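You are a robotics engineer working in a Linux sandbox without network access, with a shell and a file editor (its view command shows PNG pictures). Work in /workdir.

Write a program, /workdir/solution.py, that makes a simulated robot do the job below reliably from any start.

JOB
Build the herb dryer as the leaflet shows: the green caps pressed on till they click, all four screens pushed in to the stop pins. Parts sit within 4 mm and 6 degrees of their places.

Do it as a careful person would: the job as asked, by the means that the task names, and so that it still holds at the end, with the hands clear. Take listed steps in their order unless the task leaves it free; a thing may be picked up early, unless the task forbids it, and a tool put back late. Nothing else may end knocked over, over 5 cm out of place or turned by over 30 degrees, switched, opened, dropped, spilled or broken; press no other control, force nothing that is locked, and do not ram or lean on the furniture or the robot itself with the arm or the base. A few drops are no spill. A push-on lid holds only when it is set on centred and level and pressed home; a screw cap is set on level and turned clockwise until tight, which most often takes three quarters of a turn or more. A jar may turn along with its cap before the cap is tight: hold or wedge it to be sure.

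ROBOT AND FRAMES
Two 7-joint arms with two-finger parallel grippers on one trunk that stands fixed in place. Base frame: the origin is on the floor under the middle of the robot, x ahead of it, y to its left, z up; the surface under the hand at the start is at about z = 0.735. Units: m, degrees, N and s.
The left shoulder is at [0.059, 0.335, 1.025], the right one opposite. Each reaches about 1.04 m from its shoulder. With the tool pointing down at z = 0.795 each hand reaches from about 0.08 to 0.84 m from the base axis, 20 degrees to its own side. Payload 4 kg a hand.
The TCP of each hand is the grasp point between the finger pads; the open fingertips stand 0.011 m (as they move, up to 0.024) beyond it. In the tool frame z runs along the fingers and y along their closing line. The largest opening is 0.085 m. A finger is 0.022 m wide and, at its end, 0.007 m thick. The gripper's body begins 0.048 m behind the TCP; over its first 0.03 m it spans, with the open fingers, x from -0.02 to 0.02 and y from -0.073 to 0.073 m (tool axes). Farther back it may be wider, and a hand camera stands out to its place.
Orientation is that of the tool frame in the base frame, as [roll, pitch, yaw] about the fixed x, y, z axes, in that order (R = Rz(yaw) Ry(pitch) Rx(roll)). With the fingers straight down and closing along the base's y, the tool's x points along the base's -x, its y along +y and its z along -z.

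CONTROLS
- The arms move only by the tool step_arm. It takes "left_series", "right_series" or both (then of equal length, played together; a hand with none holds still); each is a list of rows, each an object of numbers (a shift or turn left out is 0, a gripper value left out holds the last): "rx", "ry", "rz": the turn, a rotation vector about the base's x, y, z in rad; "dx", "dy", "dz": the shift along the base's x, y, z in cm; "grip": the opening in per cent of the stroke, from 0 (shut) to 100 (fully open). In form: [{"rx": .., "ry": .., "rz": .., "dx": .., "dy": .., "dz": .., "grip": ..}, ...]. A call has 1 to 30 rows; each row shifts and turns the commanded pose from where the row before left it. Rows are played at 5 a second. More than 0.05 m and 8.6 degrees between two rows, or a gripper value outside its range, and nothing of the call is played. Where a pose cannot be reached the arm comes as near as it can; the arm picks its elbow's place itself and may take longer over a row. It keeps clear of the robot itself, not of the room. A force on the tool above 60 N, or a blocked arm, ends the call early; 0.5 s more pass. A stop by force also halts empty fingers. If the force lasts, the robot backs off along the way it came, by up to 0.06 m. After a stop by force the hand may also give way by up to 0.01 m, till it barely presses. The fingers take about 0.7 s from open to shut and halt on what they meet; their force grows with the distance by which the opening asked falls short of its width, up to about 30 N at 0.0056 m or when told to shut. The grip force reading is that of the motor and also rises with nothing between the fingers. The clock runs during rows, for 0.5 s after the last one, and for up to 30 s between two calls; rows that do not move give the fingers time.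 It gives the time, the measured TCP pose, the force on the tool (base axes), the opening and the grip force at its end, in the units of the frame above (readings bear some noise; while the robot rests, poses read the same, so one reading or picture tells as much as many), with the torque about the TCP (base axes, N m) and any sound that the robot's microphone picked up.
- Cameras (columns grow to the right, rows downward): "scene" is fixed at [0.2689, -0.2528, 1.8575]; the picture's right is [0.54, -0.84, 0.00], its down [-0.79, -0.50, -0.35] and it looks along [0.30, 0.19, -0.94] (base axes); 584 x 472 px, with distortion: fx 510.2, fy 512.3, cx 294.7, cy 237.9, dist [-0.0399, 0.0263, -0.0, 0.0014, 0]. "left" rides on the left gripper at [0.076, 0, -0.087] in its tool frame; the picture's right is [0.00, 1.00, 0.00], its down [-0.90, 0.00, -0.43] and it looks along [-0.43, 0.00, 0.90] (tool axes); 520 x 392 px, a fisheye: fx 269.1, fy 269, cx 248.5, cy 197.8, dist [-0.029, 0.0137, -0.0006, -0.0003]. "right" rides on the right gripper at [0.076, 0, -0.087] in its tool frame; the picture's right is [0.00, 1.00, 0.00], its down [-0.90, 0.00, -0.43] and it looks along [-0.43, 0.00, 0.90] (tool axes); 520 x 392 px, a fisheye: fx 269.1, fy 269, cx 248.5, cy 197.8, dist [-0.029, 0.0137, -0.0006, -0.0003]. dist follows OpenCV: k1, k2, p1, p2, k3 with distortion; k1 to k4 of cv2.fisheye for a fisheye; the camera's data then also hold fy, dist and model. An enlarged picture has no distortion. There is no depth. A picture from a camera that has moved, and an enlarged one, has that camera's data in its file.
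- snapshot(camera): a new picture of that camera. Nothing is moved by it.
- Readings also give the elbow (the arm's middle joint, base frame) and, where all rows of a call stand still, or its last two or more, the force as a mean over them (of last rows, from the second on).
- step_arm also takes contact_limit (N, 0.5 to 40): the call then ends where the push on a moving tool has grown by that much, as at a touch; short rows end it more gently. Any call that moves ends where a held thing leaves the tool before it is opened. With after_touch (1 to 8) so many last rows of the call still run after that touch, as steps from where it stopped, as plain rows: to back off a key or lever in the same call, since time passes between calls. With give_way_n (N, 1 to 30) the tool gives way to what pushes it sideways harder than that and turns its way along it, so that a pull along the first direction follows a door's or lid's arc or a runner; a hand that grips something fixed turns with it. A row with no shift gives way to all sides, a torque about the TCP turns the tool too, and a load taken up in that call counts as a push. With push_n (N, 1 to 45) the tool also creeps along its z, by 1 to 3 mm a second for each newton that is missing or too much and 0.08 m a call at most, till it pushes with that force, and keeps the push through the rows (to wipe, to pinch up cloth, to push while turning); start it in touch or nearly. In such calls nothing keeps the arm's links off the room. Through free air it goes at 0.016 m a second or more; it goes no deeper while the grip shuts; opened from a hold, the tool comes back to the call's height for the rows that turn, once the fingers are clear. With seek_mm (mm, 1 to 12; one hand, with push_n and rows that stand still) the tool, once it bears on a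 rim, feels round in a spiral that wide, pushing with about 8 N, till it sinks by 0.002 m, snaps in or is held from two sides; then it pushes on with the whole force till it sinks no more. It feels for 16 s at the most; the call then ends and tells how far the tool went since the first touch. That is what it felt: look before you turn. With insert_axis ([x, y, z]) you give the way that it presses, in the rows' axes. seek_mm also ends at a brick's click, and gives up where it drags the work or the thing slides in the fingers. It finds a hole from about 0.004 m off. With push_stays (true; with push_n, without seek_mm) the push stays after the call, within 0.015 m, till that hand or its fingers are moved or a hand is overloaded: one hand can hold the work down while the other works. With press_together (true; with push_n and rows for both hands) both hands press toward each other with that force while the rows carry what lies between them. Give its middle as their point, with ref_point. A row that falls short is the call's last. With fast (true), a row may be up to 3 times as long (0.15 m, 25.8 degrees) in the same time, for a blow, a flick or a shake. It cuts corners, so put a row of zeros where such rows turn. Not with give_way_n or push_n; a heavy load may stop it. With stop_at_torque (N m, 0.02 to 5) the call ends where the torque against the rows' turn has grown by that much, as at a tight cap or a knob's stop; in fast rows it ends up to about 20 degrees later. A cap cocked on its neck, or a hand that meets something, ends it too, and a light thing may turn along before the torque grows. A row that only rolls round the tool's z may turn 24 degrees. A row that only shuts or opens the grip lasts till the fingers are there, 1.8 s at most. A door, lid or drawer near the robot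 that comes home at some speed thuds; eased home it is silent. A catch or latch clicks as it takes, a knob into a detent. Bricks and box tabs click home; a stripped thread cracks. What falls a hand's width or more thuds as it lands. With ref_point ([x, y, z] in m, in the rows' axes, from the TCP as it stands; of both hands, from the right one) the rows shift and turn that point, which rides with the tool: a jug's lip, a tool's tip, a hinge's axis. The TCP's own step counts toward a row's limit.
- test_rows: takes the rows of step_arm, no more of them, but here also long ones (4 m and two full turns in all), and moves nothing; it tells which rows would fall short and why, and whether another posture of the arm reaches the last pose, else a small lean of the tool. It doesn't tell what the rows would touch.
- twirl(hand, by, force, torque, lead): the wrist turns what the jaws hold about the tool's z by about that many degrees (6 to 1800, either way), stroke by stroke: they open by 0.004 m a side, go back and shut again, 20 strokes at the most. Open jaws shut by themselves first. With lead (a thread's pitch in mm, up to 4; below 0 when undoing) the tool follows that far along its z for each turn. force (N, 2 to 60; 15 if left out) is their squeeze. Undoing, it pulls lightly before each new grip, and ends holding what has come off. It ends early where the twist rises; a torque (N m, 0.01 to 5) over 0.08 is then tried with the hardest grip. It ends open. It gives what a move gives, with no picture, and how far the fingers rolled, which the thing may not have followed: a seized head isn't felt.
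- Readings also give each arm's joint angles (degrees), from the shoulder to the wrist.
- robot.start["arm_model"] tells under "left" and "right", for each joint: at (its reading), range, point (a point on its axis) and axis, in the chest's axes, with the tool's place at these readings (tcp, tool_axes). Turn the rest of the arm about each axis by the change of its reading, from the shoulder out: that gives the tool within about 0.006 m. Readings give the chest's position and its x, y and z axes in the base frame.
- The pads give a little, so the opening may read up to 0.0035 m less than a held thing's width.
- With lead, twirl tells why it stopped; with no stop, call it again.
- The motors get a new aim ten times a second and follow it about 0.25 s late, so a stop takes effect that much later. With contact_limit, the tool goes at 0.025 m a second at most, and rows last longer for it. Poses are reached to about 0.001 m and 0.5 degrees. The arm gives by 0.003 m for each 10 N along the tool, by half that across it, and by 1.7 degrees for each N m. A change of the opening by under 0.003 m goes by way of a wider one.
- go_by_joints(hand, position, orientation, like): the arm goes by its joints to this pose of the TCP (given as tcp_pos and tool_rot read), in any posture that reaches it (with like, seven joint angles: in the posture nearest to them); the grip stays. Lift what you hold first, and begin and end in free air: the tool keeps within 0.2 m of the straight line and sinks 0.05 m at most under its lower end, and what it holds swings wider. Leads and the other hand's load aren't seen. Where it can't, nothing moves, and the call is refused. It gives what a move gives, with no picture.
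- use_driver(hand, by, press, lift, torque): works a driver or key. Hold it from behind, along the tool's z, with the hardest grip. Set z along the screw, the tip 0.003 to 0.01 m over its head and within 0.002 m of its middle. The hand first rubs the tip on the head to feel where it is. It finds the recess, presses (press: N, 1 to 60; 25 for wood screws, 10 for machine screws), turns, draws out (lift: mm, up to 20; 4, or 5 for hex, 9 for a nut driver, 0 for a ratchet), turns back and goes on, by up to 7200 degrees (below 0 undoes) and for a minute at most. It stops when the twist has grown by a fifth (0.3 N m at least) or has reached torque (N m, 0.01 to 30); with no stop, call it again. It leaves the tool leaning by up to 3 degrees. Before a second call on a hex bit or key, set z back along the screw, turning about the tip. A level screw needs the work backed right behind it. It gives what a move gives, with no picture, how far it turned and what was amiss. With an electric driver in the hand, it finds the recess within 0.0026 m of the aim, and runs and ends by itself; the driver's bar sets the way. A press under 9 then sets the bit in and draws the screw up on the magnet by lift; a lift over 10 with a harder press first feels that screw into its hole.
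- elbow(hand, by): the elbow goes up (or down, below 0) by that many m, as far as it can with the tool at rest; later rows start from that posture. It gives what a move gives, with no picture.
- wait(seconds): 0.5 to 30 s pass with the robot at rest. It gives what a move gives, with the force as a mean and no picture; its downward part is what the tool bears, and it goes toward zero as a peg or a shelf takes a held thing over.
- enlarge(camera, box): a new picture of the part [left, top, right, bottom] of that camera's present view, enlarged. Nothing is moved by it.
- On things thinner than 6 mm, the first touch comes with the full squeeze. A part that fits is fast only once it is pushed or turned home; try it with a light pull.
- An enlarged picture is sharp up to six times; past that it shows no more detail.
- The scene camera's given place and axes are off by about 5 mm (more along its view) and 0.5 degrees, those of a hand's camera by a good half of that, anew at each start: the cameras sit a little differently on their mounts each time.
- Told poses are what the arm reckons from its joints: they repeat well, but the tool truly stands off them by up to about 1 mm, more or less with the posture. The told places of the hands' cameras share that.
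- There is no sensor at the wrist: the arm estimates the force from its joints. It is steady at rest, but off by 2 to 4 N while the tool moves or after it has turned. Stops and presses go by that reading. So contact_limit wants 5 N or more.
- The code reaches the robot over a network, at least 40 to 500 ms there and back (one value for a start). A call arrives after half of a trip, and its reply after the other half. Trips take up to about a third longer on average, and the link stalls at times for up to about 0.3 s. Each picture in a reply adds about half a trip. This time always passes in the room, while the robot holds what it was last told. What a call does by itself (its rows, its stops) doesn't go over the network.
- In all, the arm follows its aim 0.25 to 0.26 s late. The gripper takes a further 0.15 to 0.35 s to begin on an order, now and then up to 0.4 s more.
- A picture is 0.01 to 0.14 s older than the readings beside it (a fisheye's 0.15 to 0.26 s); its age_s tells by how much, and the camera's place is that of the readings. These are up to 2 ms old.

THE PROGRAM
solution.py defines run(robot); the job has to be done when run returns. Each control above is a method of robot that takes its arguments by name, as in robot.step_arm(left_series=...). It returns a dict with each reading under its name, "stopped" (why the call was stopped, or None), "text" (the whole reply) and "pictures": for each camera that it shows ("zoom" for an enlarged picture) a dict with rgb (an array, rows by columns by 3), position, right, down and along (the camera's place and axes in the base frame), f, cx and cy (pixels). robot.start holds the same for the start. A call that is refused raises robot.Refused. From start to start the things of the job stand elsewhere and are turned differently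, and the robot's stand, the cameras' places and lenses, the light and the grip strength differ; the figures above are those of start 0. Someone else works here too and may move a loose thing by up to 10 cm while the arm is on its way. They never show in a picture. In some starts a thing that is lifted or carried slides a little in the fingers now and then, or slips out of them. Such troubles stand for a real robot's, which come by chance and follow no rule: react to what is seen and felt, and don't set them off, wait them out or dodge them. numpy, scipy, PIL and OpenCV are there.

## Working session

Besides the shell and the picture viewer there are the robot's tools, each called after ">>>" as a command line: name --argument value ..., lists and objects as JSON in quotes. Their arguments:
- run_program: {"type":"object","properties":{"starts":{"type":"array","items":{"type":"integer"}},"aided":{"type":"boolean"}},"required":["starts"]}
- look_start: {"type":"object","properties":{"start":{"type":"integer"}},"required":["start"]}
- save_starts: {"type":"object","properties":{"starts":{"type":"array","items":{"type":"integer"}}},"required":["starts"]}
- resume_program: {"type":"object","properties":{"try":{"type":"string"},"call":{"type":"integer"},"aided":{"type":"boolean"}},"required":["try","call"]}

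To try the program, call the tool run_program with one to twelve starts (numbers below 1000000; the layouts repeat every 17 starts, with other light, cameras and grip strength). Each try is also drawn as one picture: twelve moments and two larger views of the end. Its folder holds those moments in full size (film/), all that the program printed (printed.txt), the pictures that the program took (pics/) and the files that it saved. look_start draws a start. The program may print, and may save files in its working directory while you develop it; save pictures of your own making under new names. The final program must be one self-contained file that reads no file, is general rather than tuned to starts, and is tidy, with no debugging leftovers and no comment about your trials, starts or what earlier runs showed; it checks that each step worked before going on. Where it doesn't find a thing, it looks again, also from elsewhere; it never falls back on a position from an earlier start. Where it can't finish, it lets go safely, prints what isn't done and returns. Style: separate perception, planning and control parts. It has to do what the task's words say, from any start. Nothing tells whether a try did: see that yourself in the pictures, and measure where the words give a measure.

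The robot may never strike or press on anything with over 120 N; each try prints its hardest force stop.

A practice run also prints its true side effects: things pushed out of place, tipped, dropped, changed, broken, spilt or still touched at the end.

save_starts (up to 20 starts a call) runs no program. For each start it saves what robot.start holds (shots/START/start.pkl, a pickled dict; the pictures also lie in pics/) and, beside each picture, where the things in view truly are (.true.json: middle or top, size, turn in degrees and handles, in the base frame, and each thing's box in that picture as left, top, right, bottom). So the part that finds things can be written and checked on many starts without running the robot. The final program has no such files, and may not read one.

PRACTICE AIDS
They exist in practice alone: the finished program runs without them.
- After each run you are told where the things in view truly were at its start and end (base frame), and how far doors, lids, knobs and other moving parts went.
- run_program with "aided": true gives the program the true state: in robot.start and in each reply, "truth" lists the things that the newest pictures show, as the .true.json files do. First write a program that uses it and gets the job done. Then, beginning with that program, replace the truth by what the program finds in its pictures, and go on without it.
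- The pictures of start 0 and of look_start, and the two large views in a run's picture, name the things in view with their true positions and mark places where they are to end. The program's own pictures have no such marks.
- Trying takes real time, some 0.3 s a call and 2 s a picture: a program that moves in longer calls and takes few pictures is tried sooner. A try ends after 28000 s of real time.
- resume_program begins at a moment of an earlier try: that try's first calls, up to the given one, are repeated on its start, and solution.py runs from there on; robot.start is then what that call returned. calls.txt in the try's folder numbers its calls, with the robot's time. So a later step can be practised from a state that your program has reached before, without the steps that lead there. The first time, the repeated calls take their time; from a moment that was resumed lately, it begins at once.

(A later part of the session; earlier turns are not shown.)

View /tmp/o.png

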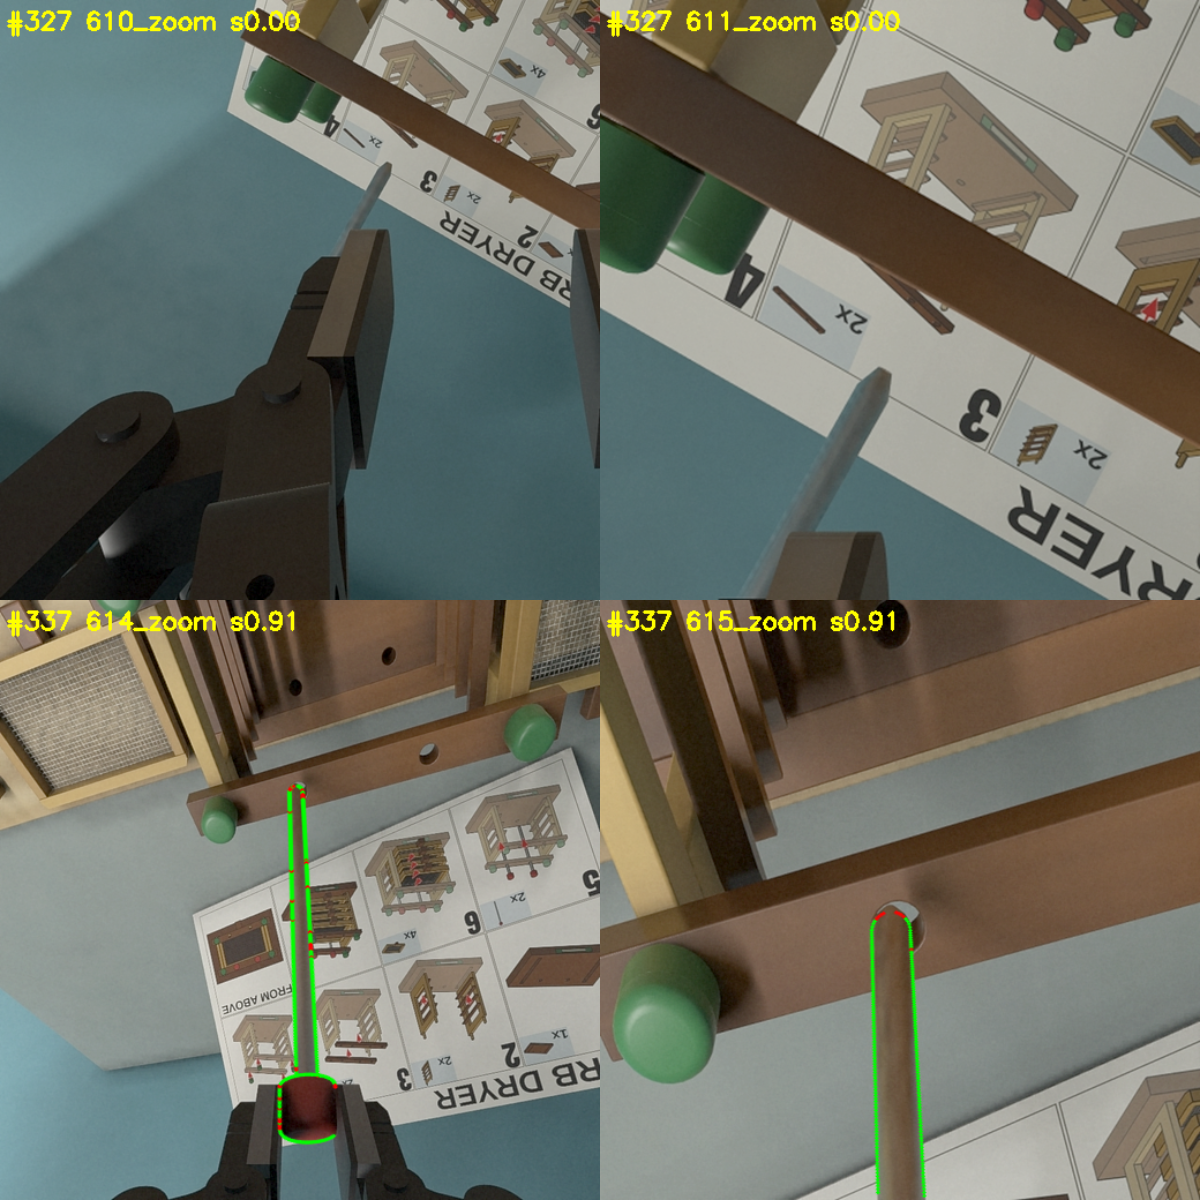

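```bash
cd /workdir && python3 lg.py 016_start28 739 822 ' J |LINE_UP' | grep -v "T frame\|T rail\|T cap\|T screen\| screen s\| cap s" | cut -c1-190; python3 lg.py 016_start28 984 996 'LINE_UP$' | grep -v "T frame\|T rail\|T cap\|T screen\| screen s\| cap s" | cut -c1-170
```

```text
739 T pin (665 -118 1032) 31.0 5
739 r rows3(1.0 0 8.0) (661.4 -116.0 1137.9) F(0 0 0) gap17.2
739 SETBACK in pass_gate the pin does not go in
740 T pin (666 -117 1043) 31.0 5
740 r rows4(0.5 0.2 10.7) L15 (661.8 -115.8 1148.8) F(0 0 -2) gap17.2
740 FREE_HANDS 
741 l J (487.8 271.3 1042.8) F(-2 -5 4) gap34.7
742 l J (336.3 405.0 1072.3) F(-1 -4 2) gap34.7
743 l J (300.1 355.4 1079.9) F(0 -5 2) gap34.7
744 T pin (633 208 1272) 20.0 56
744 r J (613.9 122.4 1332.9) F(0 0 1) gap17.2
745 T pin (597 381 1341) -3.0 96
745 r J (584.3 274.7 1337.3) F(1 -1 2) gap17.2
746 T pin (650 409 1365) -14.0 123
746 r J (599.1 328.1 1317.6) F(3 -3 2) gap17.2
747 T pin (708 302 1254) -28.0 115
747 r J (610.9 273.8 1220.0) F(4 -2 4) gap17.2
748 T pin (650 102 1100) -85.0 95
748 r J (550.8 141.9 1100.2) F(4 -2 4) gap17.2
749 T pin (488 -148 979) -136.0 98
749 r J (444.3 -51.4 974.9) F(1 -1 2) gap17.2
750 T pin (460 -103 802) -147.0 93
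750 r J (406.0 -12.0 808.8) F(0 -2 3) gap17.2
751 T pin (461 -103 761) -147.0 93
751 r rows14(0.4 0 -39.9) L7.0 (406.5 -12.5 768.5) F(1 0 0) gap17.2
752 T pin (463 -103 750) -153.0 88
752 r rows1(0 0 0) grip39 (406.5 -12.6 768.7) F(0 0 0) gap33.1
753 r rows5(-23.9 28.7 24.2) (382.0 16.5 792.6) F(1 0 -1) gap33.1
753 SURVEY 
754 r J (445.3 0.2 856.3) F(0 1 -3) gap33.1
755 r J (553.6 17.9 1069.9) F(2 3 -7) gap33.1
756 r rows1(0 0 0) grip100 (553.5 18.1 1069.7) F(2 3 -7) gap85.0
759 r J (560.5 -214.2 1071.5) F(2 2 -5) gap85.0
762 r J (600.0 -524.7 1071.4) F(2 3 -5) gap85.0
765 r J (722.8 -603.5 1235.2) F(3 2 -4) gap85.0
766 r J (783.3 -525.7 1453.9) F(3 2 -2) gap85.0
767 r J (767.0 -379.6 1552.2) F(1 1 1) gap85.0
768 r J (697.9 -342.0 1462.0) F(2 0 0) gap85.0
769 r J (568.9 -420.0 1279.3) F(0 0 0) gap85.0
770 r J (340.0 -524.7 1079.9) F(2 0 -1) gap85.0
771 l J (446.8 389.4 1146.4) F(-2 -3 2) gap34.7
772 l J (594.2 383.4 1069.4) F(0 -3 1) gap34.7
773 l rows1(0 0 0) grip100 (593.9 383.6 1069.5) F(1 -2 1) gap85.0
775 #396 pin s0.76 (508.7 -186.4 754.7)(-90.1 75.1 28.9) d(1.4 1.8 -2.6)(-1.5 -0.7 -0.8)
775 #401 pin s0.87 (515.8 254.8 745.0)(-0.7 0.7 0.1) d(-0.2 0 0.3)(0 0.2 0)
775 SURVEY -missing [] leaflet (821.3 -99.5 741.0)(-0.4 30.7 10.3) pin(462 -103 755) screen(694 116 750) screen(637 -300 752) screen(484 131 752) screen(482 -299 751) pin(517 256 840)
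775 FIT_PART ===== right pin
775 INSPECT 
776 l J (440.6 392.2 1152.9) F(1 -4 2) gap85.0
777 l J (299.8 355.8 1079.1) F(0 -4 3) gap85.0
778 r J (426.6 -114.2 916.0) F(2 0 -2) gap85.0
781 r J (445.0 -186.7 896.2) F(2 -1 0) gap85.0
783 #402 pin s0.69 (510.6 -183.4 737.2)(-73.6 74.2 45.4) d(1.2 2.3 -10.1)(4.0 1.9 0.5)
783 #403 pin s0.69 (507.4 -186.8 746.5)(-83.2 74.9 35.7) d(-2.7 -2.8 0)(0 0 -0.4)
783 #404 pin s0.69 (511.7 -184.4 746.5)(-83.2 74.9 36.3) d(0.7 -0.9 0)(0 0 0.2)
783 INSPECT -(509.5 -185.6 746.5)(-83.2 74.9 36.0)
783 NEXT_TRANSFER 
783 NEXT_TRANSFER -right 2/119>2/150 area250 cost4.0 (17.5 0 183.0)(0 -90.0 0) STAGE (563.5 -222.1 746.6)(0 -88.2 -30.1)
783 PICK 
784 r rows1(0 0 0) grip40 (445.0 -186.5 896.3) F(4 -1 -2) gap33.9
785 r J (420.2 -27.7 814.3) F(2 0 -2) gap33.9
787 #405 pin s0.63 (511.8 -183.6 746.5)(0 -88.2 -60.0) d(1.4 1.5 0)(0 0 0.6)
788 r rows3(0.7 1.5 -17.9) L7.0 (421.0 -26.9 796.4) F(-1 0 0) gap33.9
789 r rows7(-0.4 0.8 -26.9) L7.0 (420.4 -26.2 770.2) F(1 0 1) gap33.9
790 r rows1(0 0 0) grip0 (420.3 -26.2 770.4) F(2 1 1) gap17.5
792 T pin (463 -102 795) -153.0 88
792 r rows8(0.1 0.1 44.9) (420.2 -26.1 814.8) F(1 1 -3) gap17.5
794 #406 pin s0.95 (509.7 -186.3 793.0)(9.3 -89.3 -70.4) d(-0.3 -1.8 0.6)(-0.9 -0.6 -1.2)
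795 T pin (478 -128 819) -138.0 88
795 r J (415.3 -66.1 839.7) F(2 2 -2) gap17.5
796 T pin (481 -176 790) -123.0 88
796 r J (405.6 -130.9 809.8) F(2 2 -2) gap17.5
796 LAY_DOWN 
798 #407 pin s0.91 (562.8 -225.9 788.7)(16.5 -89.4 -47.9) d(0.8 -1.9 0.8)(-0.4 -0.9 -1.2)
798 #408 pin s0.98 (564.4 -227.6 788.3)(103.0 -89.5 -134.8) d(2.7 -3.2 -0.7)(-0.6 -1.6 -1.5)
799 T pin (481 -174 751) -122.0 88
799 r rows13(-1.2 -0.4 -38.6) L7.0 (405.1 -130.5 771.0) F(0 -1 -2) gap17.5
800 T pin (477 -172 747) -119.0 90
800 r rows1(0 0 0) grip40 (404.2 -130.7 770.8) F(-2 -1 -2) gap33.9
801 r rows5(1.5 -1.0 44.5) (406.2 -131.9 815.9) F(-1 0 -3) gap33.9
801 INSPECT 
802 r J (466.6 -162.8 917.8) F(-1 -2 -2) gap33.9
805 r J (505.1 -227.9 949.3) F(-2 -1 0) gap33.9
806 r J (535.6 -258.2 881.8) F(2 -2 1) gap33.9
808 #409 pin s0.53 (562.6 -212.5 751.3)(173.0 -88.3 159.6) d(-3.8 4.9 -1.2)(-1.3 -3.1 2.6)
808 #410 pin s0.79 (559.1 -215.7 746.6)(0 -88.2 -29.1) d(-2.2 -0.7 0)(0 0 -1.7)
808 #411 pin s0.72 (565.6 -217.2 746.6)(0 -88.2 -28.6) d(3.9 -2.9 0)(0 0 -1.2)
808 INSPECT -(562.3 -216.4 746.6)(0 -88.2 -28.8)
808 NEXT_TRANSFER 
808 NEXT_TRANSFER -right 28v/151>60^/-29 area149 cost13.2 (17.1 0 197.9)(180.0 -60.0 180.0)
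808 PICK 
809 r rows1(0 0 0) grip40 (535.5 -258.3 881.5) F(1 -3 2) gap33.9
810 r J (454.6 -245.6 924.7) F(-1 -3 0) gap33.9
811 r J (434.8 -208.2 846.0) F(-2 -2 -2) gap33.9
812 r J (370.3 -111.3 809.1) F(-3 -1 -2) gap33.9
814 #412 pin s0.49 (556.5 -215.1 746.7)(0 -88.3 -28.8) d(-6.0 1.2 0)(0 0 0.1)
815 r rows3(1.7 -3.1 -15.9) L7.0 (373.0 -114.8 793.8) F(0 0 -1) gap33.9
816 r rows7(11.1 -6.0 -23.8) L7.0 (384.0 -120.6 769.7) F(0 0 0) gap33.9
817 T pin (474 -174 763) -112.0 102
817 r rows1(0 0 0) grip0 (382.7 -120.1 771.8) F(0 0 2) gap0.0 stopped in row 1 (right hand): the held thing left the tool; the commanded pose is now the measured one
819 T pin (474 -179 747) 59.0 90
819 r rows1(0 0 0) grip40 (382.6 -120.2 771.6) F(-1 0 0) gap33.9
820 r rows5(-18.8 10.2 39.4) (363.7 -110.3 810.9) F(0 -2 0) gap33.9
820 SETBACK in pick the fingers did not close on the pin
820 FREE_HANDS 
820 SURVEY 
821 r J (499.5 -55.3 944.1) F(0 -1 0) gap33.9
822 r J (553.2 18.0 1069.6) F(2 -1 0) gap33.9
984 #475 pin s0.90 (669.5 -119.7 763.2)(-0.4 0.4 149.8) d(0.3 -0.9 -0.3)(0.1 -0.3 -0.2)
984 #476 pin s0.00 (668.8 -118.8 763.4)(-0.2 0.2 150.0) d(0 0 0)(0 0 0)
984 #477 pin s0.88 (668.2 -119.0 762.5)(-0.1 0 150.0) d(-0.4 -0.2 -0.9)(0 0.2 0)
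985 T pin (669 -119 853) -21.0 0
985 r rows2(0 -0.1 -5.8) L7.0 (653.3 -110.7 955.8) F(-1 0 1) gap17.2
986 T pin (670 -119 849) -21.0 1
986 r rows8(0.1 -0.1 -7.1) L7.0 (653.4 -110.7 952.2) F(0 -1 6) gap17.2
987 T pin (669 -119 850) -21.0 1
987 r rows1(-0.1 0.4 3.4) (653.5 -110.8 952.3) F(1 0 1) gap17.2
988 T pin (669 -119 849) -21.0 0
988 r rows1(0 0 0) grip40 (653.3 -110.8 951.7) F(0 -1 0) gap33.9
989 r rows5(-34.1 19.4 21.6) (618.3 -91.1 973.2) F(2 -1 0) gap33.9
993 MEASURE_ENTERED 
993 LINE_UP 
993 #479 rail s0.98 (669.3 -81.1 921.0)(0 -0.2 -0.3) d(0.7 3.5 -0.8)(0 -0.1 0.1)
993 #480 rail s0.00 (668.6 -84.6 921.8)(0 -0.1 -0.4) d(0 0 0)(0 0 0)
993 #482 rail s0.98 (668.8 -81.2 921.8)(0 -0.1 -0.2) d(0 0 0)(0 0 0.1)
993 LINE_UP -(0 -0.2 0.1) None
993 MEASURE_ENTERED -seen=False (670.7 -119.4 753.6)(-0.3 0.7 149.9) ENTERED seated=True off(-0.4 -3.2 0.8)(1.1 -0.7 0)UNSEEN
993 INSPECT 
993 SETBACK in inspect the left arm has no free path
993 FREE_HANDS 
993 SURVEY 
994 r J (703.1 -10.1 1235.6) F(1 0 -1) gap33.9
995 r J (617.0 -204.7 1246.5) F(0 0 -1) gap33.9
996 r J (340.0 -524.4 1079.3) F(1 -1 -3) gap33.9
```

```bash
cd /workdir && python3 lg.py 016_start17 352 380 ' J |LINE_UP' | grep -v "T frame\|T rail\|T screen" | cut -c1-150;  python3 lg.py 016_start17 468 520 ' J |LINE_UP $' | grep -v "T frame\|T rail\|T screen" | cut -c1-150
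```

```text
352 #226 cap s0.93 (562.9 -515.7 743.6)(-180.0 0 -89.7) d(0.2 1.0 0)(0 0 0.4)
353 r rows4(0.7 9.8 -16.3) L7.0 (563.8 -543.2 785.6) F(-1 2 0) gap36.0
354 r rows7(-0.2 13.4 -23.3) L7.0 (563.3 -530.4 762.8) F(0 -2 1) gap36.0
355 T cap (563 -517 744) 57.0 180
355 r rows1(0 0 0) grip0 (563.1 -530.1 762.6) F(0 -2 1) gap18.5
357 T cap (564 -518 789) 56.0 180
357 r rows8(0 0.1 44.9) (563.4 -530.6 807.6) F(0 -1 2) gap18.5
359 #227 cap s0.94 (563.2 -515.8 788.8)(-179.7 0.5 -90.1) d(-0.4 0.4 0.4)(0.5 0.2 0.1)
360 T cap (660 -288 989) 46.0 166
360 r J (656.4 -295.4 1009.6) F(1 -1 0) gap18.5
361 T cap (407 -275 886) 41.0 110
361 r J (414.9 -262.3 904.6) F(1 -1 2) gap18.5
362 T cap (460 -144 793) 30.0 90
362 r J (450.5 -127.4 806.9) F(3 -4 1) gap18.5
362 LAY_DOWN 
363 T cap (461 -144 794) 30.0 90
364 #228 cap s0.96 (460.5 -143.6 793.5)(-133.0 -89.3 -106.5) d(0 0.4 -0.4)(0.4 0.2 -0.1)
365 T cap (461 -144 754) 30.0 90
365 r rows14(-0.1 -0.5 -40.4) L7.0 (451.1 -127.3 767.0) F(0 -1 1) gap18.5
366 T cap (464 -142 753) 30.0 90
366 r rows1(0 0 0) grip41 (450.4 -127.3 766.1) F(-1 -1 1) gap35.2
367 r rows5(-19.8 34.2 21.4) (430.3 -92.8 787.9) F(-1 0 0) gap35.2
367 INSPECT 
368 r J (416.5 -66.4 813.5) F(-2 0 -2) gap35.2
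371 r J (392.3 -106.5 836.0) F(-1 1 -2) gap35.2
372 r J (433.1 -139.0 856.8) F(-2 2 -2) gap35.2
374 #229 cap s0.58 (464.3 -141.7 752.2)(24.8 14.3 3.1) d(3.3 2.0 -1.1)(24.3 14.8 0)
374 #230 cap s0.36 (463.5 -140.2 753.7)(162.4 -9.3 -178.6) d(2.4 3.4 0.5)(17.5 9.4 0)
374 #231 cap s0.50 (463.7 -141.2 757.2)(165.2 87.7 -165.2) d(2.6 2.5 3.9)(0 2.3 29.6)
374 #232 cap s0.52 (464.4 -141.1 750.1)(6.7 86.8 38.3) d(3.4 2.6 -3.1)(2.3 -2.3 -13.4)
374 #233 cap s0.68 (463.8 -141.1 752.9)(163.4 88.5 -76.0) d(2.8 2.5 -0.3)(-1.5 0 30.6)
374 #234 cap s0.64 (463.7 -140.9 752.4)(7.5 82.2 129.0) d(2.7 2.8 -0.8)(5.5 5.6 -13.5)
374 #235 cap s0.48 (463.0 -139.8 754.2)(-13.8 89.4 -163.7) d(2.0 3.9 1.0)(0 0.6 30.1)
374 #236 cap s0.53 (464.2 -142.4 752.6)(-172.7 77.3 37.7) d(3.1 1.3 -0.6)(9.0 -9.0 -14.6)
374 #237 cap s0.78 (464.0 -141.6 753.4)(164.6 87.9 104.7) d(3.0 2.1 0.1)(2.1 0 30.1)
374 INSPECT -(464.3 -141.7 756.0)(24.8 14.3 3.1)
374 NEXT_TRANSFER 
374 NEXT_TRANSFER -right 24/177>15v/-135 area205 cost8.1 (-5.7 0 21.4)(180.0 15.0 180.0)
374 PICK 
375 r rows1(0 0 0) grip41 (433.1 -138.7 856.8) F(-1 1 -2) gap35.2
376 r J (424.9 -163.2 854.0) F(-2 2 0) gap35.2
377 r J (463.5 -169.4 817.8) F(-2 1 3) gap35.2
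379 #239 cap s0.25 (466.2 -142.2 756.0)(24.8 14.3 3.0) d(1.9 -0.5 0)(0 0 -0.1)
379 SETBACK in pick the cap is not where it was
379 FREE_HANDS 
379 SURVEY 
380 r J (470.0 -18.4 1096.1) F(-2 2 1) gap35.2
468 r J (466.8 -90.1 847.2) F(1 1 0) gap34.5
470 #298 cap s0.58 (464.0 -141.4 753.3)(-5.5 -2.1 0.1) d(0 0.3 0.2)(-5.5 -2.1 0)
470 #299 cap s0.42 (464.2 -141.6 752.4)(-176.4 1.4 -180.0) d(0.1 0.2 -0.7)(-3.6 -1.4 0)
470 #300 cap s0.56 (462.5 -139.1 752.3)(165.4 88.6 -165.9) d(-1.5 2.6 -0.8)(0 1.4 28.6)
470 #301 cap s0.51 (464.1 -141.2 750.2)(4.4 89.5 34.7) d(0.1 0.5 -2.9)(0.4 -0.4 -14.8)
470 #302 cap s0.68 (463.9 -141.0 753.0)(169.7 89.1 -69.7) d(-0.1 0.7 -0.1)(-0.9 -0.1 30.6)
470 #304 cap s0.56 (462.5 -139.0 752.3)(175.5 89.9 23.7) d(-1.5 2.7 -0.8)(0 -0.1 28.3)
470 #305 cap s0.54 (464.0 -141.3 750.1)(168.9 89.6 18.3) d(0 0.5 -3.0)(0.2 -0.4 -15.6)
470 #306 cap s0.32 (466.0 -141.3 753.1)(174.6 88.8 91.8) d(2.0 0.4 0)(1.2 0 7.1)
470 #307 cap s0.82 (464.2 -141.5 753.4)(-172.5 88.3 127.7) d(0.2 0.2 0.3)(1.2 1.2 -14.8)
470 #309 cap s0.75 (463.8 -141.8 753.1)(171.5 90.0 110.9) d(-0.4 -0.3 0)(0 0 -0.8)
470 #310 cap s0.92 (464.6 -141.9 753.1)(-176.7 90.0 123.6) d(0.3 -0.4 0)(0 0 0)
470 INSPECT -(464.2 -141.8 753.1)(-178.6 90.0 121.5)
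470 NEXT_TRANSFER 
470 NEXT_TRANSFER -right 0/120>90v/90 area230 cost11.8 (-17.5 0 5.0)(0 90.0 0)
470 PICK 
471 r rows1(0 0 0) grip41 (466.6 -90.5 847.3) F(0 1 1) gap34.5
472 r J (460.9 -112.6 839.7) F(-1 0 0) gap34.5
473 r J (466.8 -146.0 815.9) F(0 0 0) gap34.5
475 #311 cap s0.97 (464.0 -141.4 753.1)(-178.9 90.0 121.6) d(-0.2 0.4 0)(0 0 0.5)
476 r rows4(0.1 0.2 -18.7) L7.0 (466.3 -146.5 796.5) F(-1 1 -1) gap34.5
477 r rows7(0.1 0.2 -26.9) L7.0 (466.9 -145.8 769.8) F(0 0 0) gap34.5
478 T cap (465 -142 754) 31.0 90
478 r rows1(0 0 0) grip0 (466.7 -145.7 770.3) F(0 0 0) gap18.9
480 T cap (465 -142 799) 27.0 89
480 r rows8(0 0 45.0) (466.6 -145.8 815.2) F(0 -1 0) gap18.9
482 #312 cap s0.92 (464.8 -141.6 797.9)(68.3 89.6 8.9) d(0.6 0.2 0.1)(0.5 0.1 0)
483 T cap (412 -246 815) -46.0 86
483 r J (414.8 -248.8 831.0) F(0 1 2) gap18.9
484 T cap (643 -399 1014) -8.0 64
484 r J (633.4 -399.5 1028.6) F(2 -2 1) gap18.9
485 T cap (836 -99 1075) 44.0 32
485 r J (824.9 -108.4 1082.4) F(1 -2 3) gap18.9
486 T cap (831 -86 1063) 62.0 18
486 r J (821.5 -98.9 1068.6) F(1 -2 4) gap18.9
487 T cap (668 -166 972) 100.0 1
487 r J (667.2 -181.9 976.3) F(3 -2 6) gap18.9
487 SNAP_ON 
487 INSERT 
487 POST_WATCHER 
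488 T cap (668 -166 972) 100.0 0
488 l J (462.6 300.2 1166.9) F(2 0 -2) gap85.2
489 l J (594.6 149.8 1165.5) F(1 -1 -1) gap85.2
490 l J (625.0 -90.8 1085.4) F(1 0 0) gap85.2
490 POST_WATCHER -2 angle 120
490 PASS_GATE 
494 #313 frame s0.98 (618.8 -164.6 751.5)(-0.1 0.2 0) d(0 -0.1 -0.1)(-0.1 0.2 0.1)
494 #314 frame s0.89 (619.4 -165.7 751.9)(0 0 0.2) d(0.3 -1.4 0.3)(0 0 0.3)
494 #316 frame s0.83 (619.0 -165.5 751.6)(-0.1 0 0.1) d(-0.4 -0.7 0)(-0.4 0 0.1)
494 LINE_UP -(0 -0.2 0.6) (0 0.3 0)
494 #317 cap s0.85 (666.8 -163.7 972.8)(0.1 -0.2 90.2) d(0.1 0.3 -0.2)(-0.3 0.2 0)
494 #318 cap s0.87 (666.8 -161.3 974.4)(0.2 0.4 90.1) d(0 2.7 1.4)(-0.9 0.3 -0.1)
494 #319 cap s0.72 (666.8 -163.0 973.3)(0.1 -0.4 90.2) d(0.1 1.0 0.3)(-0.1 0.2 0)
494 #320 cap s0.73 (666.8 -161.1 974.6)(0.3 0.3 90.1) d(0 2.9 1.6)(-0.7 0.4 -0.1)
495 T cap (668 -168 950) 100.0 0
495 r rows6(0.2 -2.5 -22.8) L7.0 (667.2 -183.7 953.7) F(0 0 0) gap18.9
496 T cap (668 -168 948) 100.0 1
496 r rows8(0 -0.1 -8.0) L7.0 (667.5 -183.6 952.0) F(1 -1 0) gap18.9 TOUCH8
497 T cap (668 -168 948) 100.0 0
497 r rows7(0 -0.6 -6.2) L7.0 (667.6 -184.1 952.3) F(-1 1 3) gap18.9 TOUCH6
498 T cap (668 -169 948) 100.0 0
502 #321 cap s0.90 (667.0 -166.1 948.4)(-0.2 1.1 90.0) d(-0.1 0.1 -0.4)(-1.0 0.1 0)
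502 #322 cap s0.82 (667.1 -167.2 947.7)(-0.5 15.9 89.8) d(0 -1.0 -1.1)(-15.8 -0.1 -0.1)
502 #323 cap s0.78 (667.0 -165.4 949.0)(-0.2 0.9 90.0) d(-0.1 0.9 0.2)(-0.8 0.1 0)
502 #324 cap s0.80 (667.0 -164.4 949.6)(-0.1 1.7 90.2) d(-0.1 1.9 0.8)(-1.6 0.2 0.2)
503 T cap (667 -168 970) 100.0 0
503 r rows6(-0.4 0.4 22.4) (666.6 -183.9 973.7) F(-1 2 0) gap18.9
504 T cap (667 -168 969) 100.0 0
507 #325 frame s0.89 (618.6 -164.5 751.4)(0.2 0.3 0.2) d(0.1 -0.1 -0.2)(-0.1 0.3 0.1)
507 #326 frame s0.93 (618.4 -165.9 751.5)(0 0.4 1.2) d(0 -1.0 -0.1)(-0.4 0.4 1.1)
507 #327 frame s0.86 (619.4 -165.6 751.7)(0 0 0.2) d(0.4 -0.9 0.1)(-0.3 0 0.2)
507 #328 frame s0.91 (619.0 -165.8 751.7)(0 0.2 0.3) d(0.2 -0.9 0)(-0.4 0.1 0.3)
507 #329 frame s0.79 (619.4 -165.5 751.6)(0 0 0.2) d(-0.2 -0.7 0)(-0.4 0 0.1)
507 LINE_UP -(-0.1 -0.2 0.5) (0 0.2 0)
507 #330 cap s0.87 (666.3 -166.1 969.9)(0.4 0.5 89.9) d(0.2 0 0.2)(-0.3 0.2 -0.1)
507 #331 cap s0.87 (666.2 -164.0 971.3)(0.5 1.0 89.9) d(0.1 2.0 1.5)(-0.9 0.3 -0.1)
507 #332 cap s0.70 (666.3 -165.0 970.6)(0.5 0.2 90.0) d(0.2 1.0 0.9)(-0.1 0.2 0)
507 #333 cap s0.74 (666.2 -163.6 971.6)(0.5 0.8 89.8) d(0.1 2.4 1.8)(-0.7 0.2 -0.2)
508 T cap (668 -168 948) 99.0 0
508 r rows6(0.9 -0.5 -21.2) L7.0 (667.4 -183.8 952.3) F(-1 0 0) gap18.9
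509 T cap (668 -168 948) 99.0 1
509 r rows8(0 -0.1 -7.8) L7.0 (667.4 -183.6 951.9) F(1 0 1) gap18.9 TOUCH8
510 T cap (669 -168 948) 99.0 0
510 r rows7(0.4 -0.6 -6.7) L7.0 (667.6 -183.7 952.1) F(-1 0 2) gap18.9 TOUCH6
515 #334 cap s0.89 (667.1 -166.0 948.3)(-0.5 0.9 89.7) d(-0.2 0 -0.2)(-0.9 -0.2 0)
515 #335 cap s0.81 (667.1 -167.9 947.0)(-0.7 19.5 89.8) d(-0.2 -1.9 -1.5)(-19.5 -0.4 0.1)
515 #336 cap s0.78 (667.1 -165.6 948.7)(-0.5 0.8 89.7) d(-0.3 0.4 0.1)(-0.8 -0.2 0)
515 #337 cap s0.80 (667.1 -164.5 949.4)(-0.6 1.6 89.8) d(-0.3 1.5 0.8)(-1.6 -0.4 0.1)
516 T cap (668 -169 968) 99.0 0
516 r rows6(-0.2 -0.1 21.2) (667.5 -184.1 972.4) F(0 0 0) gap18.9
520 #338 frame s0.93 (619.2 -164.1 750.9)(0.3 0.1 0.2) d(0.1 0.2 -0.7)(0 0.1 0)
520 #339 frame s0.85 (619.4 -165.6 751.7)(0 0 0.3) d(0 -0.8 0)(-0.3 0 0.1)
520 LINE_UP -(0 -0.3 0.7) (0 0.3 -0.1)
520 #342 cap s0.90 (667.3 -166.4 969.2)(-0.2 0.3 89.8) d(0.1 -0.1 0.3)(-0.3 0.1 0)
520 #343 cap s0.90 (667.3 -164.5 970.5)(-0.2 0.9 89.7) d(0.1 1.8 1.6)(-0.9 0.1 -0.1)
520 #344 cap s0.72 (667.3 -165.5 969.8)(-0.2 0.1 89.8) d(0.1 0.8 0.9)(-0.1 0.1 0)
520 #345 cap s0.78 (667.2 -164.2 970.7)(-0.1 0.6 89.6) d(0.1 2.1 1.8)(-0.6 0.1 -0.2)
```

```bash
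cd /workdir && python3 rep.py 016_start17 320 237 && cp /tmp/o.png /tmp/o1.png; python3 rep.py 016_start28 402 409 412
```

```text
(no output)
```

View /tmp/o1.png

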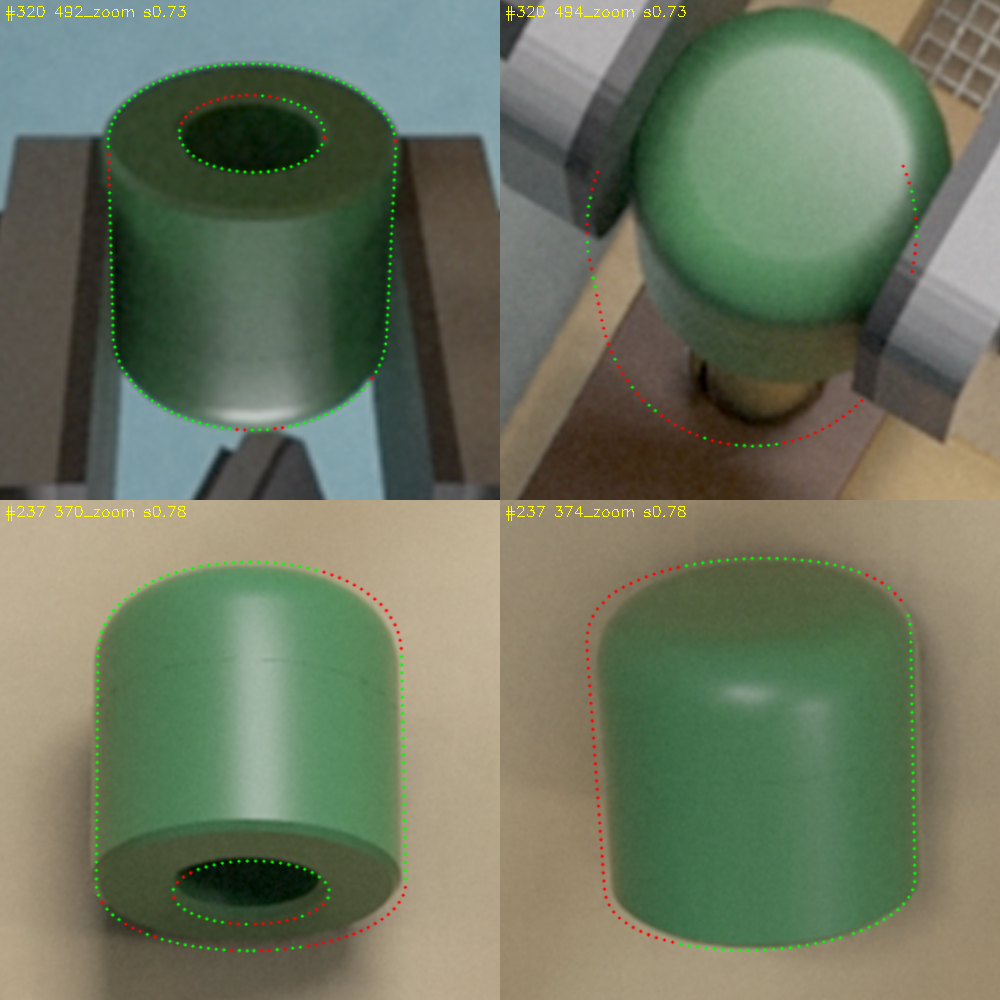

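View /tmp/o.png

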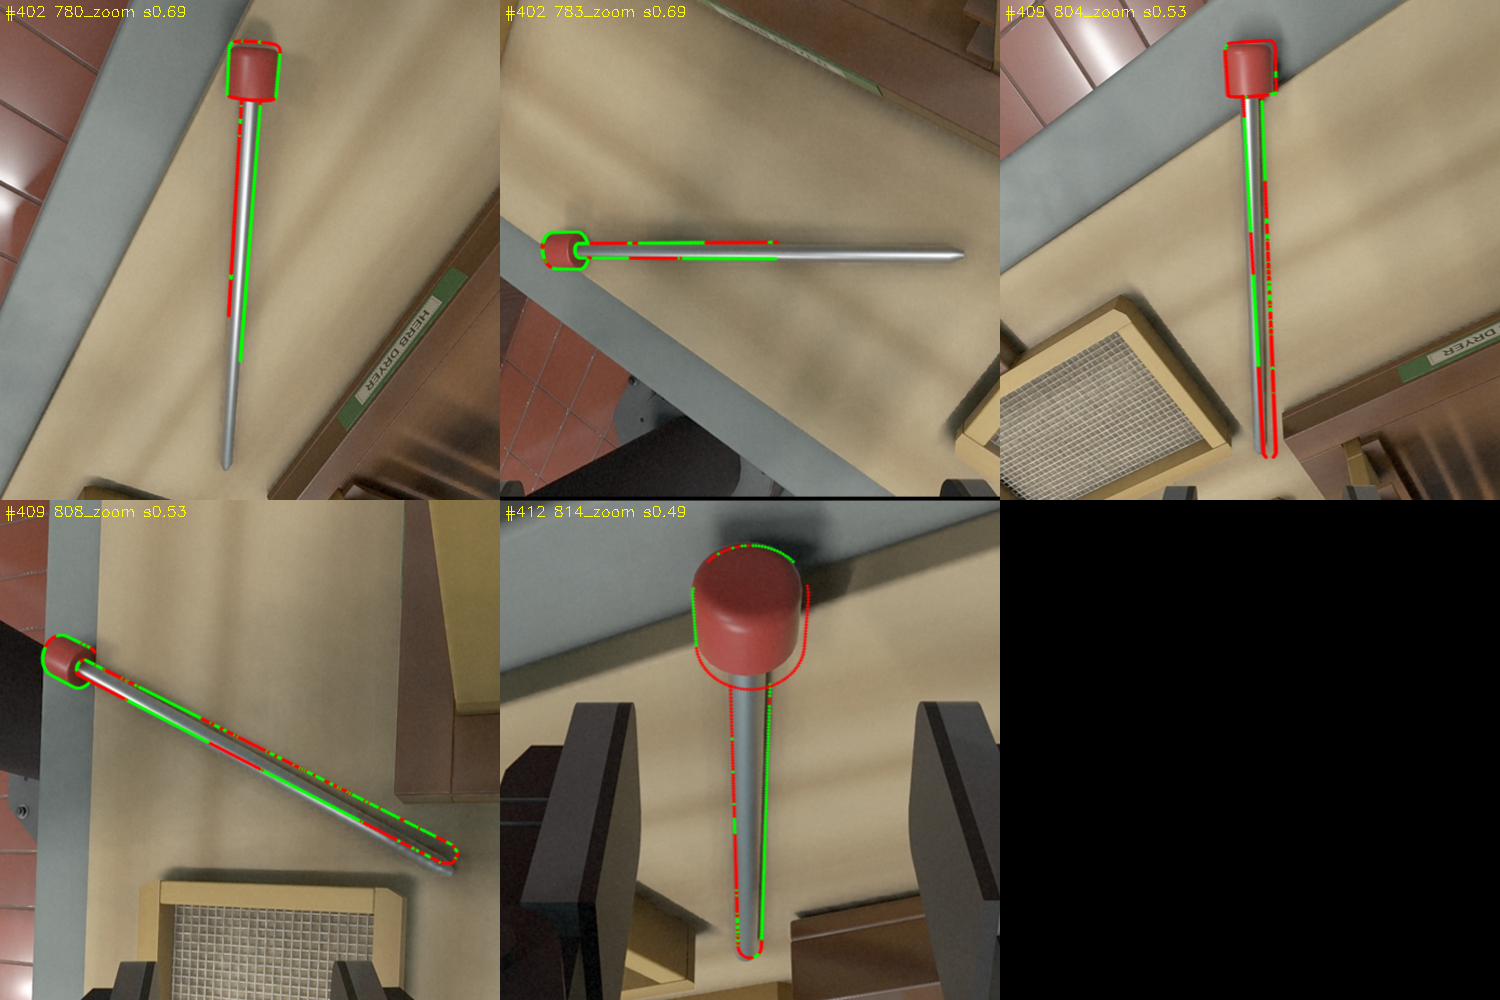

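```bash
cd /workdir && python3 lg.py 016_start25 718 748 'LINE_UP' | grep -v "T frame\|T rail\|T cap\|T pin" | cut -c1-170;  python3 lg.py 016_start33 855 870 'LINE_UP' | grep -v "T frame\|T rail\|T cap\|T pin" | cut -c1-170; python3 lg.py 016_start33 896 906 'LINE_UP' | grep -v "T frame\|T rail\|T cap\|T pin" | cut -c1-170; python3 lg.py 016_start30 330 340 ' J ' | grep -v "T frame\|T rail\|T screen\|T pin" | cut -c1-140
```

```text
718 r J (657.6 -354.9 1000.2) F(-1 -2 0) gap34.1
719 r J (765.5 -460.9 1071.1) F(-1 -1 -1) gap34.1
720 r J (721.6 -491.1 1031.4) F(1 -2 -1) gap34.1
721 r J (551.4 -342.1 917.6) F(2 0 -1) gap34.1
723 #399 screen s0.89 (550.0 -349.7 743.0)(-0.1 -0.1 0) d(0.3 0.5 -0.8)(0.5 0.3 0.3)
723 INSPECT -(550.0 -349.7 743.1)(0 0 0)
723 NEXT_TRANSFER 
723 NEXT_TRANSFER -left 45^/0>45^/0 area168 cost15.9 (-78.0 0 26.0)(180.0 -45.0 0)
723 PICK 
724 r J (469.1 -494.0 1040.9) F(1 0 -2) gap34.1
725 r J (339.6 -574.7 1079.6) F(1 1 -2) gap34.1
726 l rows1(0 0 0) grip39 (300.1 305.7 1080.3) F(1 2 -5) gap33.3
727 l J (615.4 43.5 1309.0) F(1 -2 -2) gap33.3
728 l J (753.2 -98.1 1321.4) F(2 -1 -1) gap33.3
729 l J (771.4 -214.3 1208.6) F(1 1 -1) gap33.3
730 l J (666.7 -311.5 1009.6) F(2 0 -3) gap33.3
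731 l J (439.6 -349.2 800.5) F(2 0 -2) gap33.3
733 #402 screen s0.94 (549.9 -348.9 743.2)(0 -0.2 0.2) d(-0.1 0.8 0)(0 -0.1 0.2)
734 l rows4(12.4 1.0 -13.0) L7.0 (452.9 -348.3 787.2) F(0 -1 0) gap33.3
735 l rows7(19.1 0 -18.9) L7.0 (471.6 -348.7 769.0) F(-1 0 0) gap33.3
736 T screen (538 -348 752) -90.0 0
736 l rows1(0 0 0) grip0 (471.5 -348.5 768.8) F(0 0 0) gap17.9
738 T screen (538 -349 797) -90.0 0
738 l rows8(0 0 44.9) (471.5 -348.6 814.0) F(-1 -1 -1) gap17.9
740 #403 screen s0.96 (549.4 -348.3 787.9)(-0.2 -0.3 0.1) d(-0.5 0.6 0.1)(-0.1 -0.3 -0.1)
740 SETBACK in fit_part the left arm has no free path
740 FREE_HANDS 
741 T screen (508 -350 994) -89.0 14
741 l J (440.3 -350.3 1002.6) F(-1 0 -1) gap17.9
742 T screen (513 -226 1049) -75.0 21
742 l J (446.4 -240.3 1056.2) F(-1 -1 -2) gap17.9
743 T screen (350 -188 959) -90.0 12
743 l J (282.0 -185.4 969.6) F(-1 2 0) gap17.9
744 T screen (361 -95 792) -90.0 0
744 l J (295.0 -95.2 809.0) F(-1 0 -1) gap17.9
745 T screen (361 -96 752) -90.0 0
745 l rows14(-0.1 0.5 -40.1) L7.0 (294.9 -95.9 769.1) F(-1 2 3) gap17.9
746 l rows1(0 0 0) grip40 (295.0 -95.8 768.8) F(0 2 0) gap34.1
747 l rows5(-31.7 -0.7 31.7) (263.0 -96.3 800.3) F(0 1 0) gap34.1
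747 SURVEY 
748 l J (284.4 -358.7 928.0) F(0 2 -2) gap34.1
855 r J (365.8 -329.3 922.2) F(-2 0 0) gap32.8
856 r J (607.6 -306.0 933.0) F(-2 1 -1) gap32.8
857 r J (616.4 -311.3 952.5) F(0 -1 -1) gap32.8
858 r J (368.7 -385.0 894.7) F(0 0 0) gap32.8
860 #537 screen s0.72 (395.7 -299.9 743.5)(-0.2 -0.1 -0.2) d(0.4 -0.4 -0.2)(0.2 0 -0.2)
860 #539 screen s0.90 (396.5 -299.9 743.5)(-0.1 0 -0.1) d(0.8 0 0)(-0.1 0 0.1)
860 INSPECT -(396.0 -300.0 743.5)(0 0 -0.1)
860 NEXT_TRANSFER 
860 NEXT_TRANSFER -right 15v/-0>15v/30 area217 cost5.0 (-59.5 0 28.9)(180.0 15.0 0) STAGE (371.7 121.7 743.5)(0 0 29.9)
860 PICK 
861 r rows1(0 0 0) grip39 (369.0 -384.8 894.7) F(-1 1 0) gap32.8
862 r J (358.1 -336.1 878.2) F(-2 -1 0) gap32.8
863 r J (348.8 -299.7 815.7) F(-2 1 2) gap32.8
865 #540 screen s0.93 (396.4 -299.6 743.5)(0 0.1 -0.1) d(0.5 0.3 0)(0 0 0)
866 r rows3(-4.0 0.6 -17.1) L7.0 (345.2 -299.1 799.1) F(1 0 -1) gap32.8
867 r rows7(-7.3 0 -26.1) L7.0 (341.1 -298.8 785.3) F(-1 0 2) gap32.8 TOUCH6
868 r rows4(-3.9 -0.4 -12.5) L7.0 (341.0 -298.8 785.1) F(-1 0 0) gap32.8 TOUCH2
869 r rows4(7.9 -0.4 31.1) (349.1 -299.7 816.8) F(1 0 0) gap32.8
869 SETBACK in pick the hand met something on its way to the screen
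869 FREE_HANDS 
869 SURVEY 
870 r J (432.3 -200.0 1036.0) F(0 0 -1) gap32.8
896 #542 screen s0.95 (396.0 -299.3 743.1)(-0.2 0.2 -0.1) d(0.6 0.2 -0.3)(0.2 0.3 0)
896 #543 screen s0.96 (396.0 -299.1 743.5)(0 0 -0.1) d(0 0.2 0)(0 0 0)
896 #544 screen s0.94 (396.2 -299.8 743.5)(0 0 -0.1) d(0.1 -0.5 0)(0 0 0)
896 INSPECT -(396.1 -299.5 743.5)(0 0 -0.1)
896 NEXT_TRANSFER 
896 NEXT_TRANSFER -right 15v/-0>15v/30 area217 cost4.5 (-59.5 0 28.9)(180.0 15.0 0) STAGE (371.7 121.7 743.5)(0 0 29.9)
896 PICK 
897 r rows1(0 0 0) grip39 (389.6 -334.7 914.5) F(1 0 -2) gap33.6
898 r J (348.5 -299.3 815.9) F(1 0 -2) gap33.6
900 #545 screen s0.92 (396.2 -299.4 743.5)(0 0 -0.1) d(0.1 0 0)(0 0 0)
901 r rows3(-4.3 0.4 -17.1) L7.0 (344.2 -299.2 798.8) F(-1 0 0) gap33.6
902 r rows7(-7.1 0.1 -26.1) L7.0 (337.5 -298.6 772.9) F(-1 1 1) gap33.6
903 r rows1(0 0 0) grip0 (337.6 -298.7 772.9) F(0 1 1) gap18.0
905 T screen (384 -299 797) -90.0 0
905 r rows8(-0.1 -0.1 45.0) (337.4 -298.6 818.1) F(-1 0 0) gap18.0
906 T screen (384 -299 797) -91.0 0
330 r J (463.6 -124.9 1023.3) F(-4 1 -2) gap24.8
331 r J (600.1 -312.1 845.8) F(0 0 -2) gap24.8
334 r J (592.8 -343.3 837.9) F(-4 -1 -1) gap24.8
336 #219 cap s0.58 (630.6 -305.4 742.4)(17.0 7.5 1.1) d(3.0 1.8 -0.3)(16.9 7.6 0)
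336 #220 cap s0.44 (629.8 -304.0 743.7)(166.2 -0.7 -179.9) d(2.1 3.1 1.0)(13.8 0.7 0)
336 #221 cap s0.49 (622.0 -308.3 746.9)(179.9 72.0 -179.9) d(-5.7 -1.1 4.2)(0 18.0 0.2)
336 #222 cap s0.59 (629.5 -308.7 742.6)(6.5 69.2 36.9) d(1.8 -1.5 0)(14.6 -15.0 -14.3)
336 #223 cap s0.53 (630.2 -305.5 739.4)(4.5 74.7 85.3) d(2.5 1.7 -3.3)(15.3 0 -9.1)
336 #224 cap s0.42 (628.9 -308.0 740.7)(-3.3 67.6 137.1) d(1.2 -0.9 -2.0)(16.0 15.7 5.4)
336 #225 cap s0.54 (629.9 -308.1 743.2)(-5.1 73.9 -174.7) d(2.2 -0.9 0.6)(0 16.2 10.4)
336 #226 cap s0.47 (629.1 -305.3 736.8)(166.8 86.1 59.8) d(1.4 1.9 -5.8)(2.8 -2.7 28.0)
336 #227 cap s0.45 (630.6 -304.9 743.7)(175.4 81.5 95.3) d(2.9 2.3 1.1)(8.5 0.1 10.0)
336 #228 cap s0.63 (627.7 -303.7 738.2)(169.7 88.5 152.4) d(0 3.5 -4.5)(1.0 1.2 27.7)
336 INSPECT -(629.5 -308.7 746.2)(6.5 69.2 36.9)
336 NEXT_TRANSFER 
336 NEXT_TRANSFER -right 6^/31>75^/105 area182 cost10.0 (19.0 0 10.1)(180.0 -75.0 180.0)
336 PICK 
337 r rows1(0 0 0) grip41 (592.6 -343.3 837.5) F(-1 -2 -2) gap34.8
338 truth dryer leaflet (833 33 868) -73.0 0
338 r J (629.0 -312.2 812.4) F(-4 -1 -3) gap34.8
340 #229 cap s0.40 (630.1 -308.7 746.2)(-6.5 -69.2 -143.5) d(0.6 0 0)(0 0 -0.4)
340 SETBACK in pick the cap is not where it was
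340 FREE_HANDS 
340 SURVEY 
```

```bash
cd /workdir && python3 rep.py 016_start30 228 229; grep "truth green" runs/016_start30/log.txt | head -6; python3 lg.py 016_start30 679 690 ' J ' | grep -v "T frame\|T rail\|T screen\|T pin" | cut -c1-140
```

```text
[1 6s]   truth green cap (0.336, 0.462, 0.753) -175.0 0
[1 6s]   truth green cap (0.313, -0.399, 0.744) 37.0 0
[1 6s]   truth green cap (0.585, 0.525, 0.744) -135.0 0
[1 6s]   truth green cap (0.629, -0.307, 0.746) -141.0 125
[379 678s]   truth green cap (0.312, -0.398, 0.789) 37.0 0
[382 682s]   truth green cap (0.467, -0.388, 0.864) 72.0 7
679 #434 pin s0.81 (415.6 -275.3 745.5)(0 -0.8 0) d(0 0.2 0.2)(-0.1 0 0)
679 #435 pin s0.89 (415.6 407.6 744.3)(0.3 0.7 -0.1) d(0 0 0)(0.1 0 0)
679 #436 screen s0.88 (549.7 -150.1 743.4)(-0.4 -0.4 -0.2) d(0 0.2 -0.1)(-0.1 0.1 0)
679 #437 screen s0.86 (549.8 279.5 743.4)(-0.6 -0.8 -0.2) d(0.1 -0.2 -0.2)(0 0.1 0.1)
679 #438 screen s0.96 (395.5 279.5 743.1)(-0.3 0.6 -0.1) d(-0.1 -0.2 -0.2)(-0.1 0.1 0)
679 #439 screen s0.90 (395.6 -150.2 743.5)(-0.3 0.2 0.1) d(0.2 0 0.3)(0.1 0.4 0)
679 #440 cap s0.00 (369.0 -4.2 752.5)(0 0.1 29.8) d(-2.1 0 0)(0 0 0)
679 #441 cap s0.32 (468.8 -11.0 947.5)(0.6 0.3 -0.1) d(-3.9 3.5 0.3)(0.6 0.3 -0.1)
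679 #442 cap s0.94 (346.4 20.8 753.9)(-0.1 1.0 0) d(-0.5 -0.8 1.7)(-0.1 1.0 0)
679 SURVEY -missing [] leaflet (738.6 3.9 740.9)(-0.4 30.3 16.4) pin(414 -275 841) pin(417 407 840) screen(538 -150 751) screen(538 280 751)
679 FIT_PART ===== right cap of the front rail
679 INSPECT 
680 r J (463.6 -168.3 959.6) F(0 0 0) gap84.8
681 r J (363.3 -65.0 816.8) F(2 0 -1) gap84.8
684 r J (296.3 1.8 857.8) F(2 1 -2) gap84.8
685 r J (372.5 30.5 857.2) F(-2 0 -2) gap84.8
687 #443 cap s0.61 (346.5 22.2 752.8)(-5.8 0.5 0) d(0.2 1.4 -1.1)(-5.8 0.5 0)
687 #444 cap s0.45 (346.8 22.2 752.1)(-177.6 2.9 -179.9) d(0.4 1.4 -1.8)(-2.4 -2.9 0)
687 #445 cap s0.61 (347.4 21.2 751.6)(171.4 87.5 -170.6) d(1.0 0.4 -2.3)(0 2.5 17.9)
687 #447 cap s0.80 (346.6 22.9 752.4)(-8.6 88.9 100.3) d(0.3 2.1 -1.5)(1.1 0 18.9)
687 #449 cap s0.59 (347.2 20.7 750.4)(171.0 88.8 8.2) d(0.8 -0.1 -3.5)(0 -1.2 17.2)
687 #450 cap s0.57 (346.5 22.6 756.8)(-167.0 84.0 32.1) d(0.1 1.8 2.9)(4.2 -4.2 -25.9)
687 #451 cap s0.90 (346.9 22.2 752.6)(172.6 88.5 101.4) d(0.5 1.4 -1.3)(1.5 0.1 18.9)
688 r J (349.3 73.5 847.3) F(2 2 -3) gap84.8
690 #455 cap s0.63 (347.0 22.5 753.0)(-1.5 -9.0 0.1) d(0.1 0.4 0.3)(-1.5 -9.0 0)
690 #456 cap s0.41 (347.3 22.3 751.9)(-176.8 9.3 -179.7) d(0.5 0.2 -0.8)(-3.1 -9.3 0)
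690 #457 cap s0.49 (346.9 22.1 749.3)(170.2 88.5 -171.2) d(0.1 0 -3.4)(0 1.5 18.6)
690 #458 cap s0.46 (348.0 19.5 753.7)(-167.1 86.6 -147.9) d(1.2 -2.7 1.0)(-2.4 2.4 -25.8)
690 #459 cap s0.81 (346.8 22.9 752.6)(-14.6 89.8 95.2) d(-0.1 0.7 0)(0.2 0 19.7)
690 #461 cap s0.53 (346.9 22.0 749.3)(171.2 88.2 9.0) d(0.1 -0.1 -3.4)(0 -1.8 17.8)
690 #462 cap s0.52 (347.6 20.8 753.4)(-167.5 82.4 32.7) d(0.7 -1.3 0.7)(5.4 -5.4 -24.7)
690 #463 cap s0.91 (347.0 22.2 752.9)(173.0 89.9 102.0) d(0.2 0 0.2)(0.1 0 19.0)
690 #464 cap s0.53 (346.1 21.5 752.7)(-175.4 89.8 129.2) d(-0.8 -0.6 0.1)(0.2 0.2 -10.4)
690 #465 cap s0.94 (346.8 22.1 752.7)(-6.7 90.0 -78.4) d(-0.3 0 0)(0 0 -0.7)
690 #467 cap s0.92 (347.4 21.9 752.7)(178.6 90.0 107.3) d(0.3 -0.2 0)(0 0 -0.3)
690 INSPECT -(347.0 22.1 752.7)(177.6 90.0 106.2)
690 NEXT_TRANSFER 
690 NEXT_TRANSFER -right 15^/109>75v/-15 area182 cost10.4 (-19.0 0 10.1)(180.0 75.0 180.0)
690 PICK 
```

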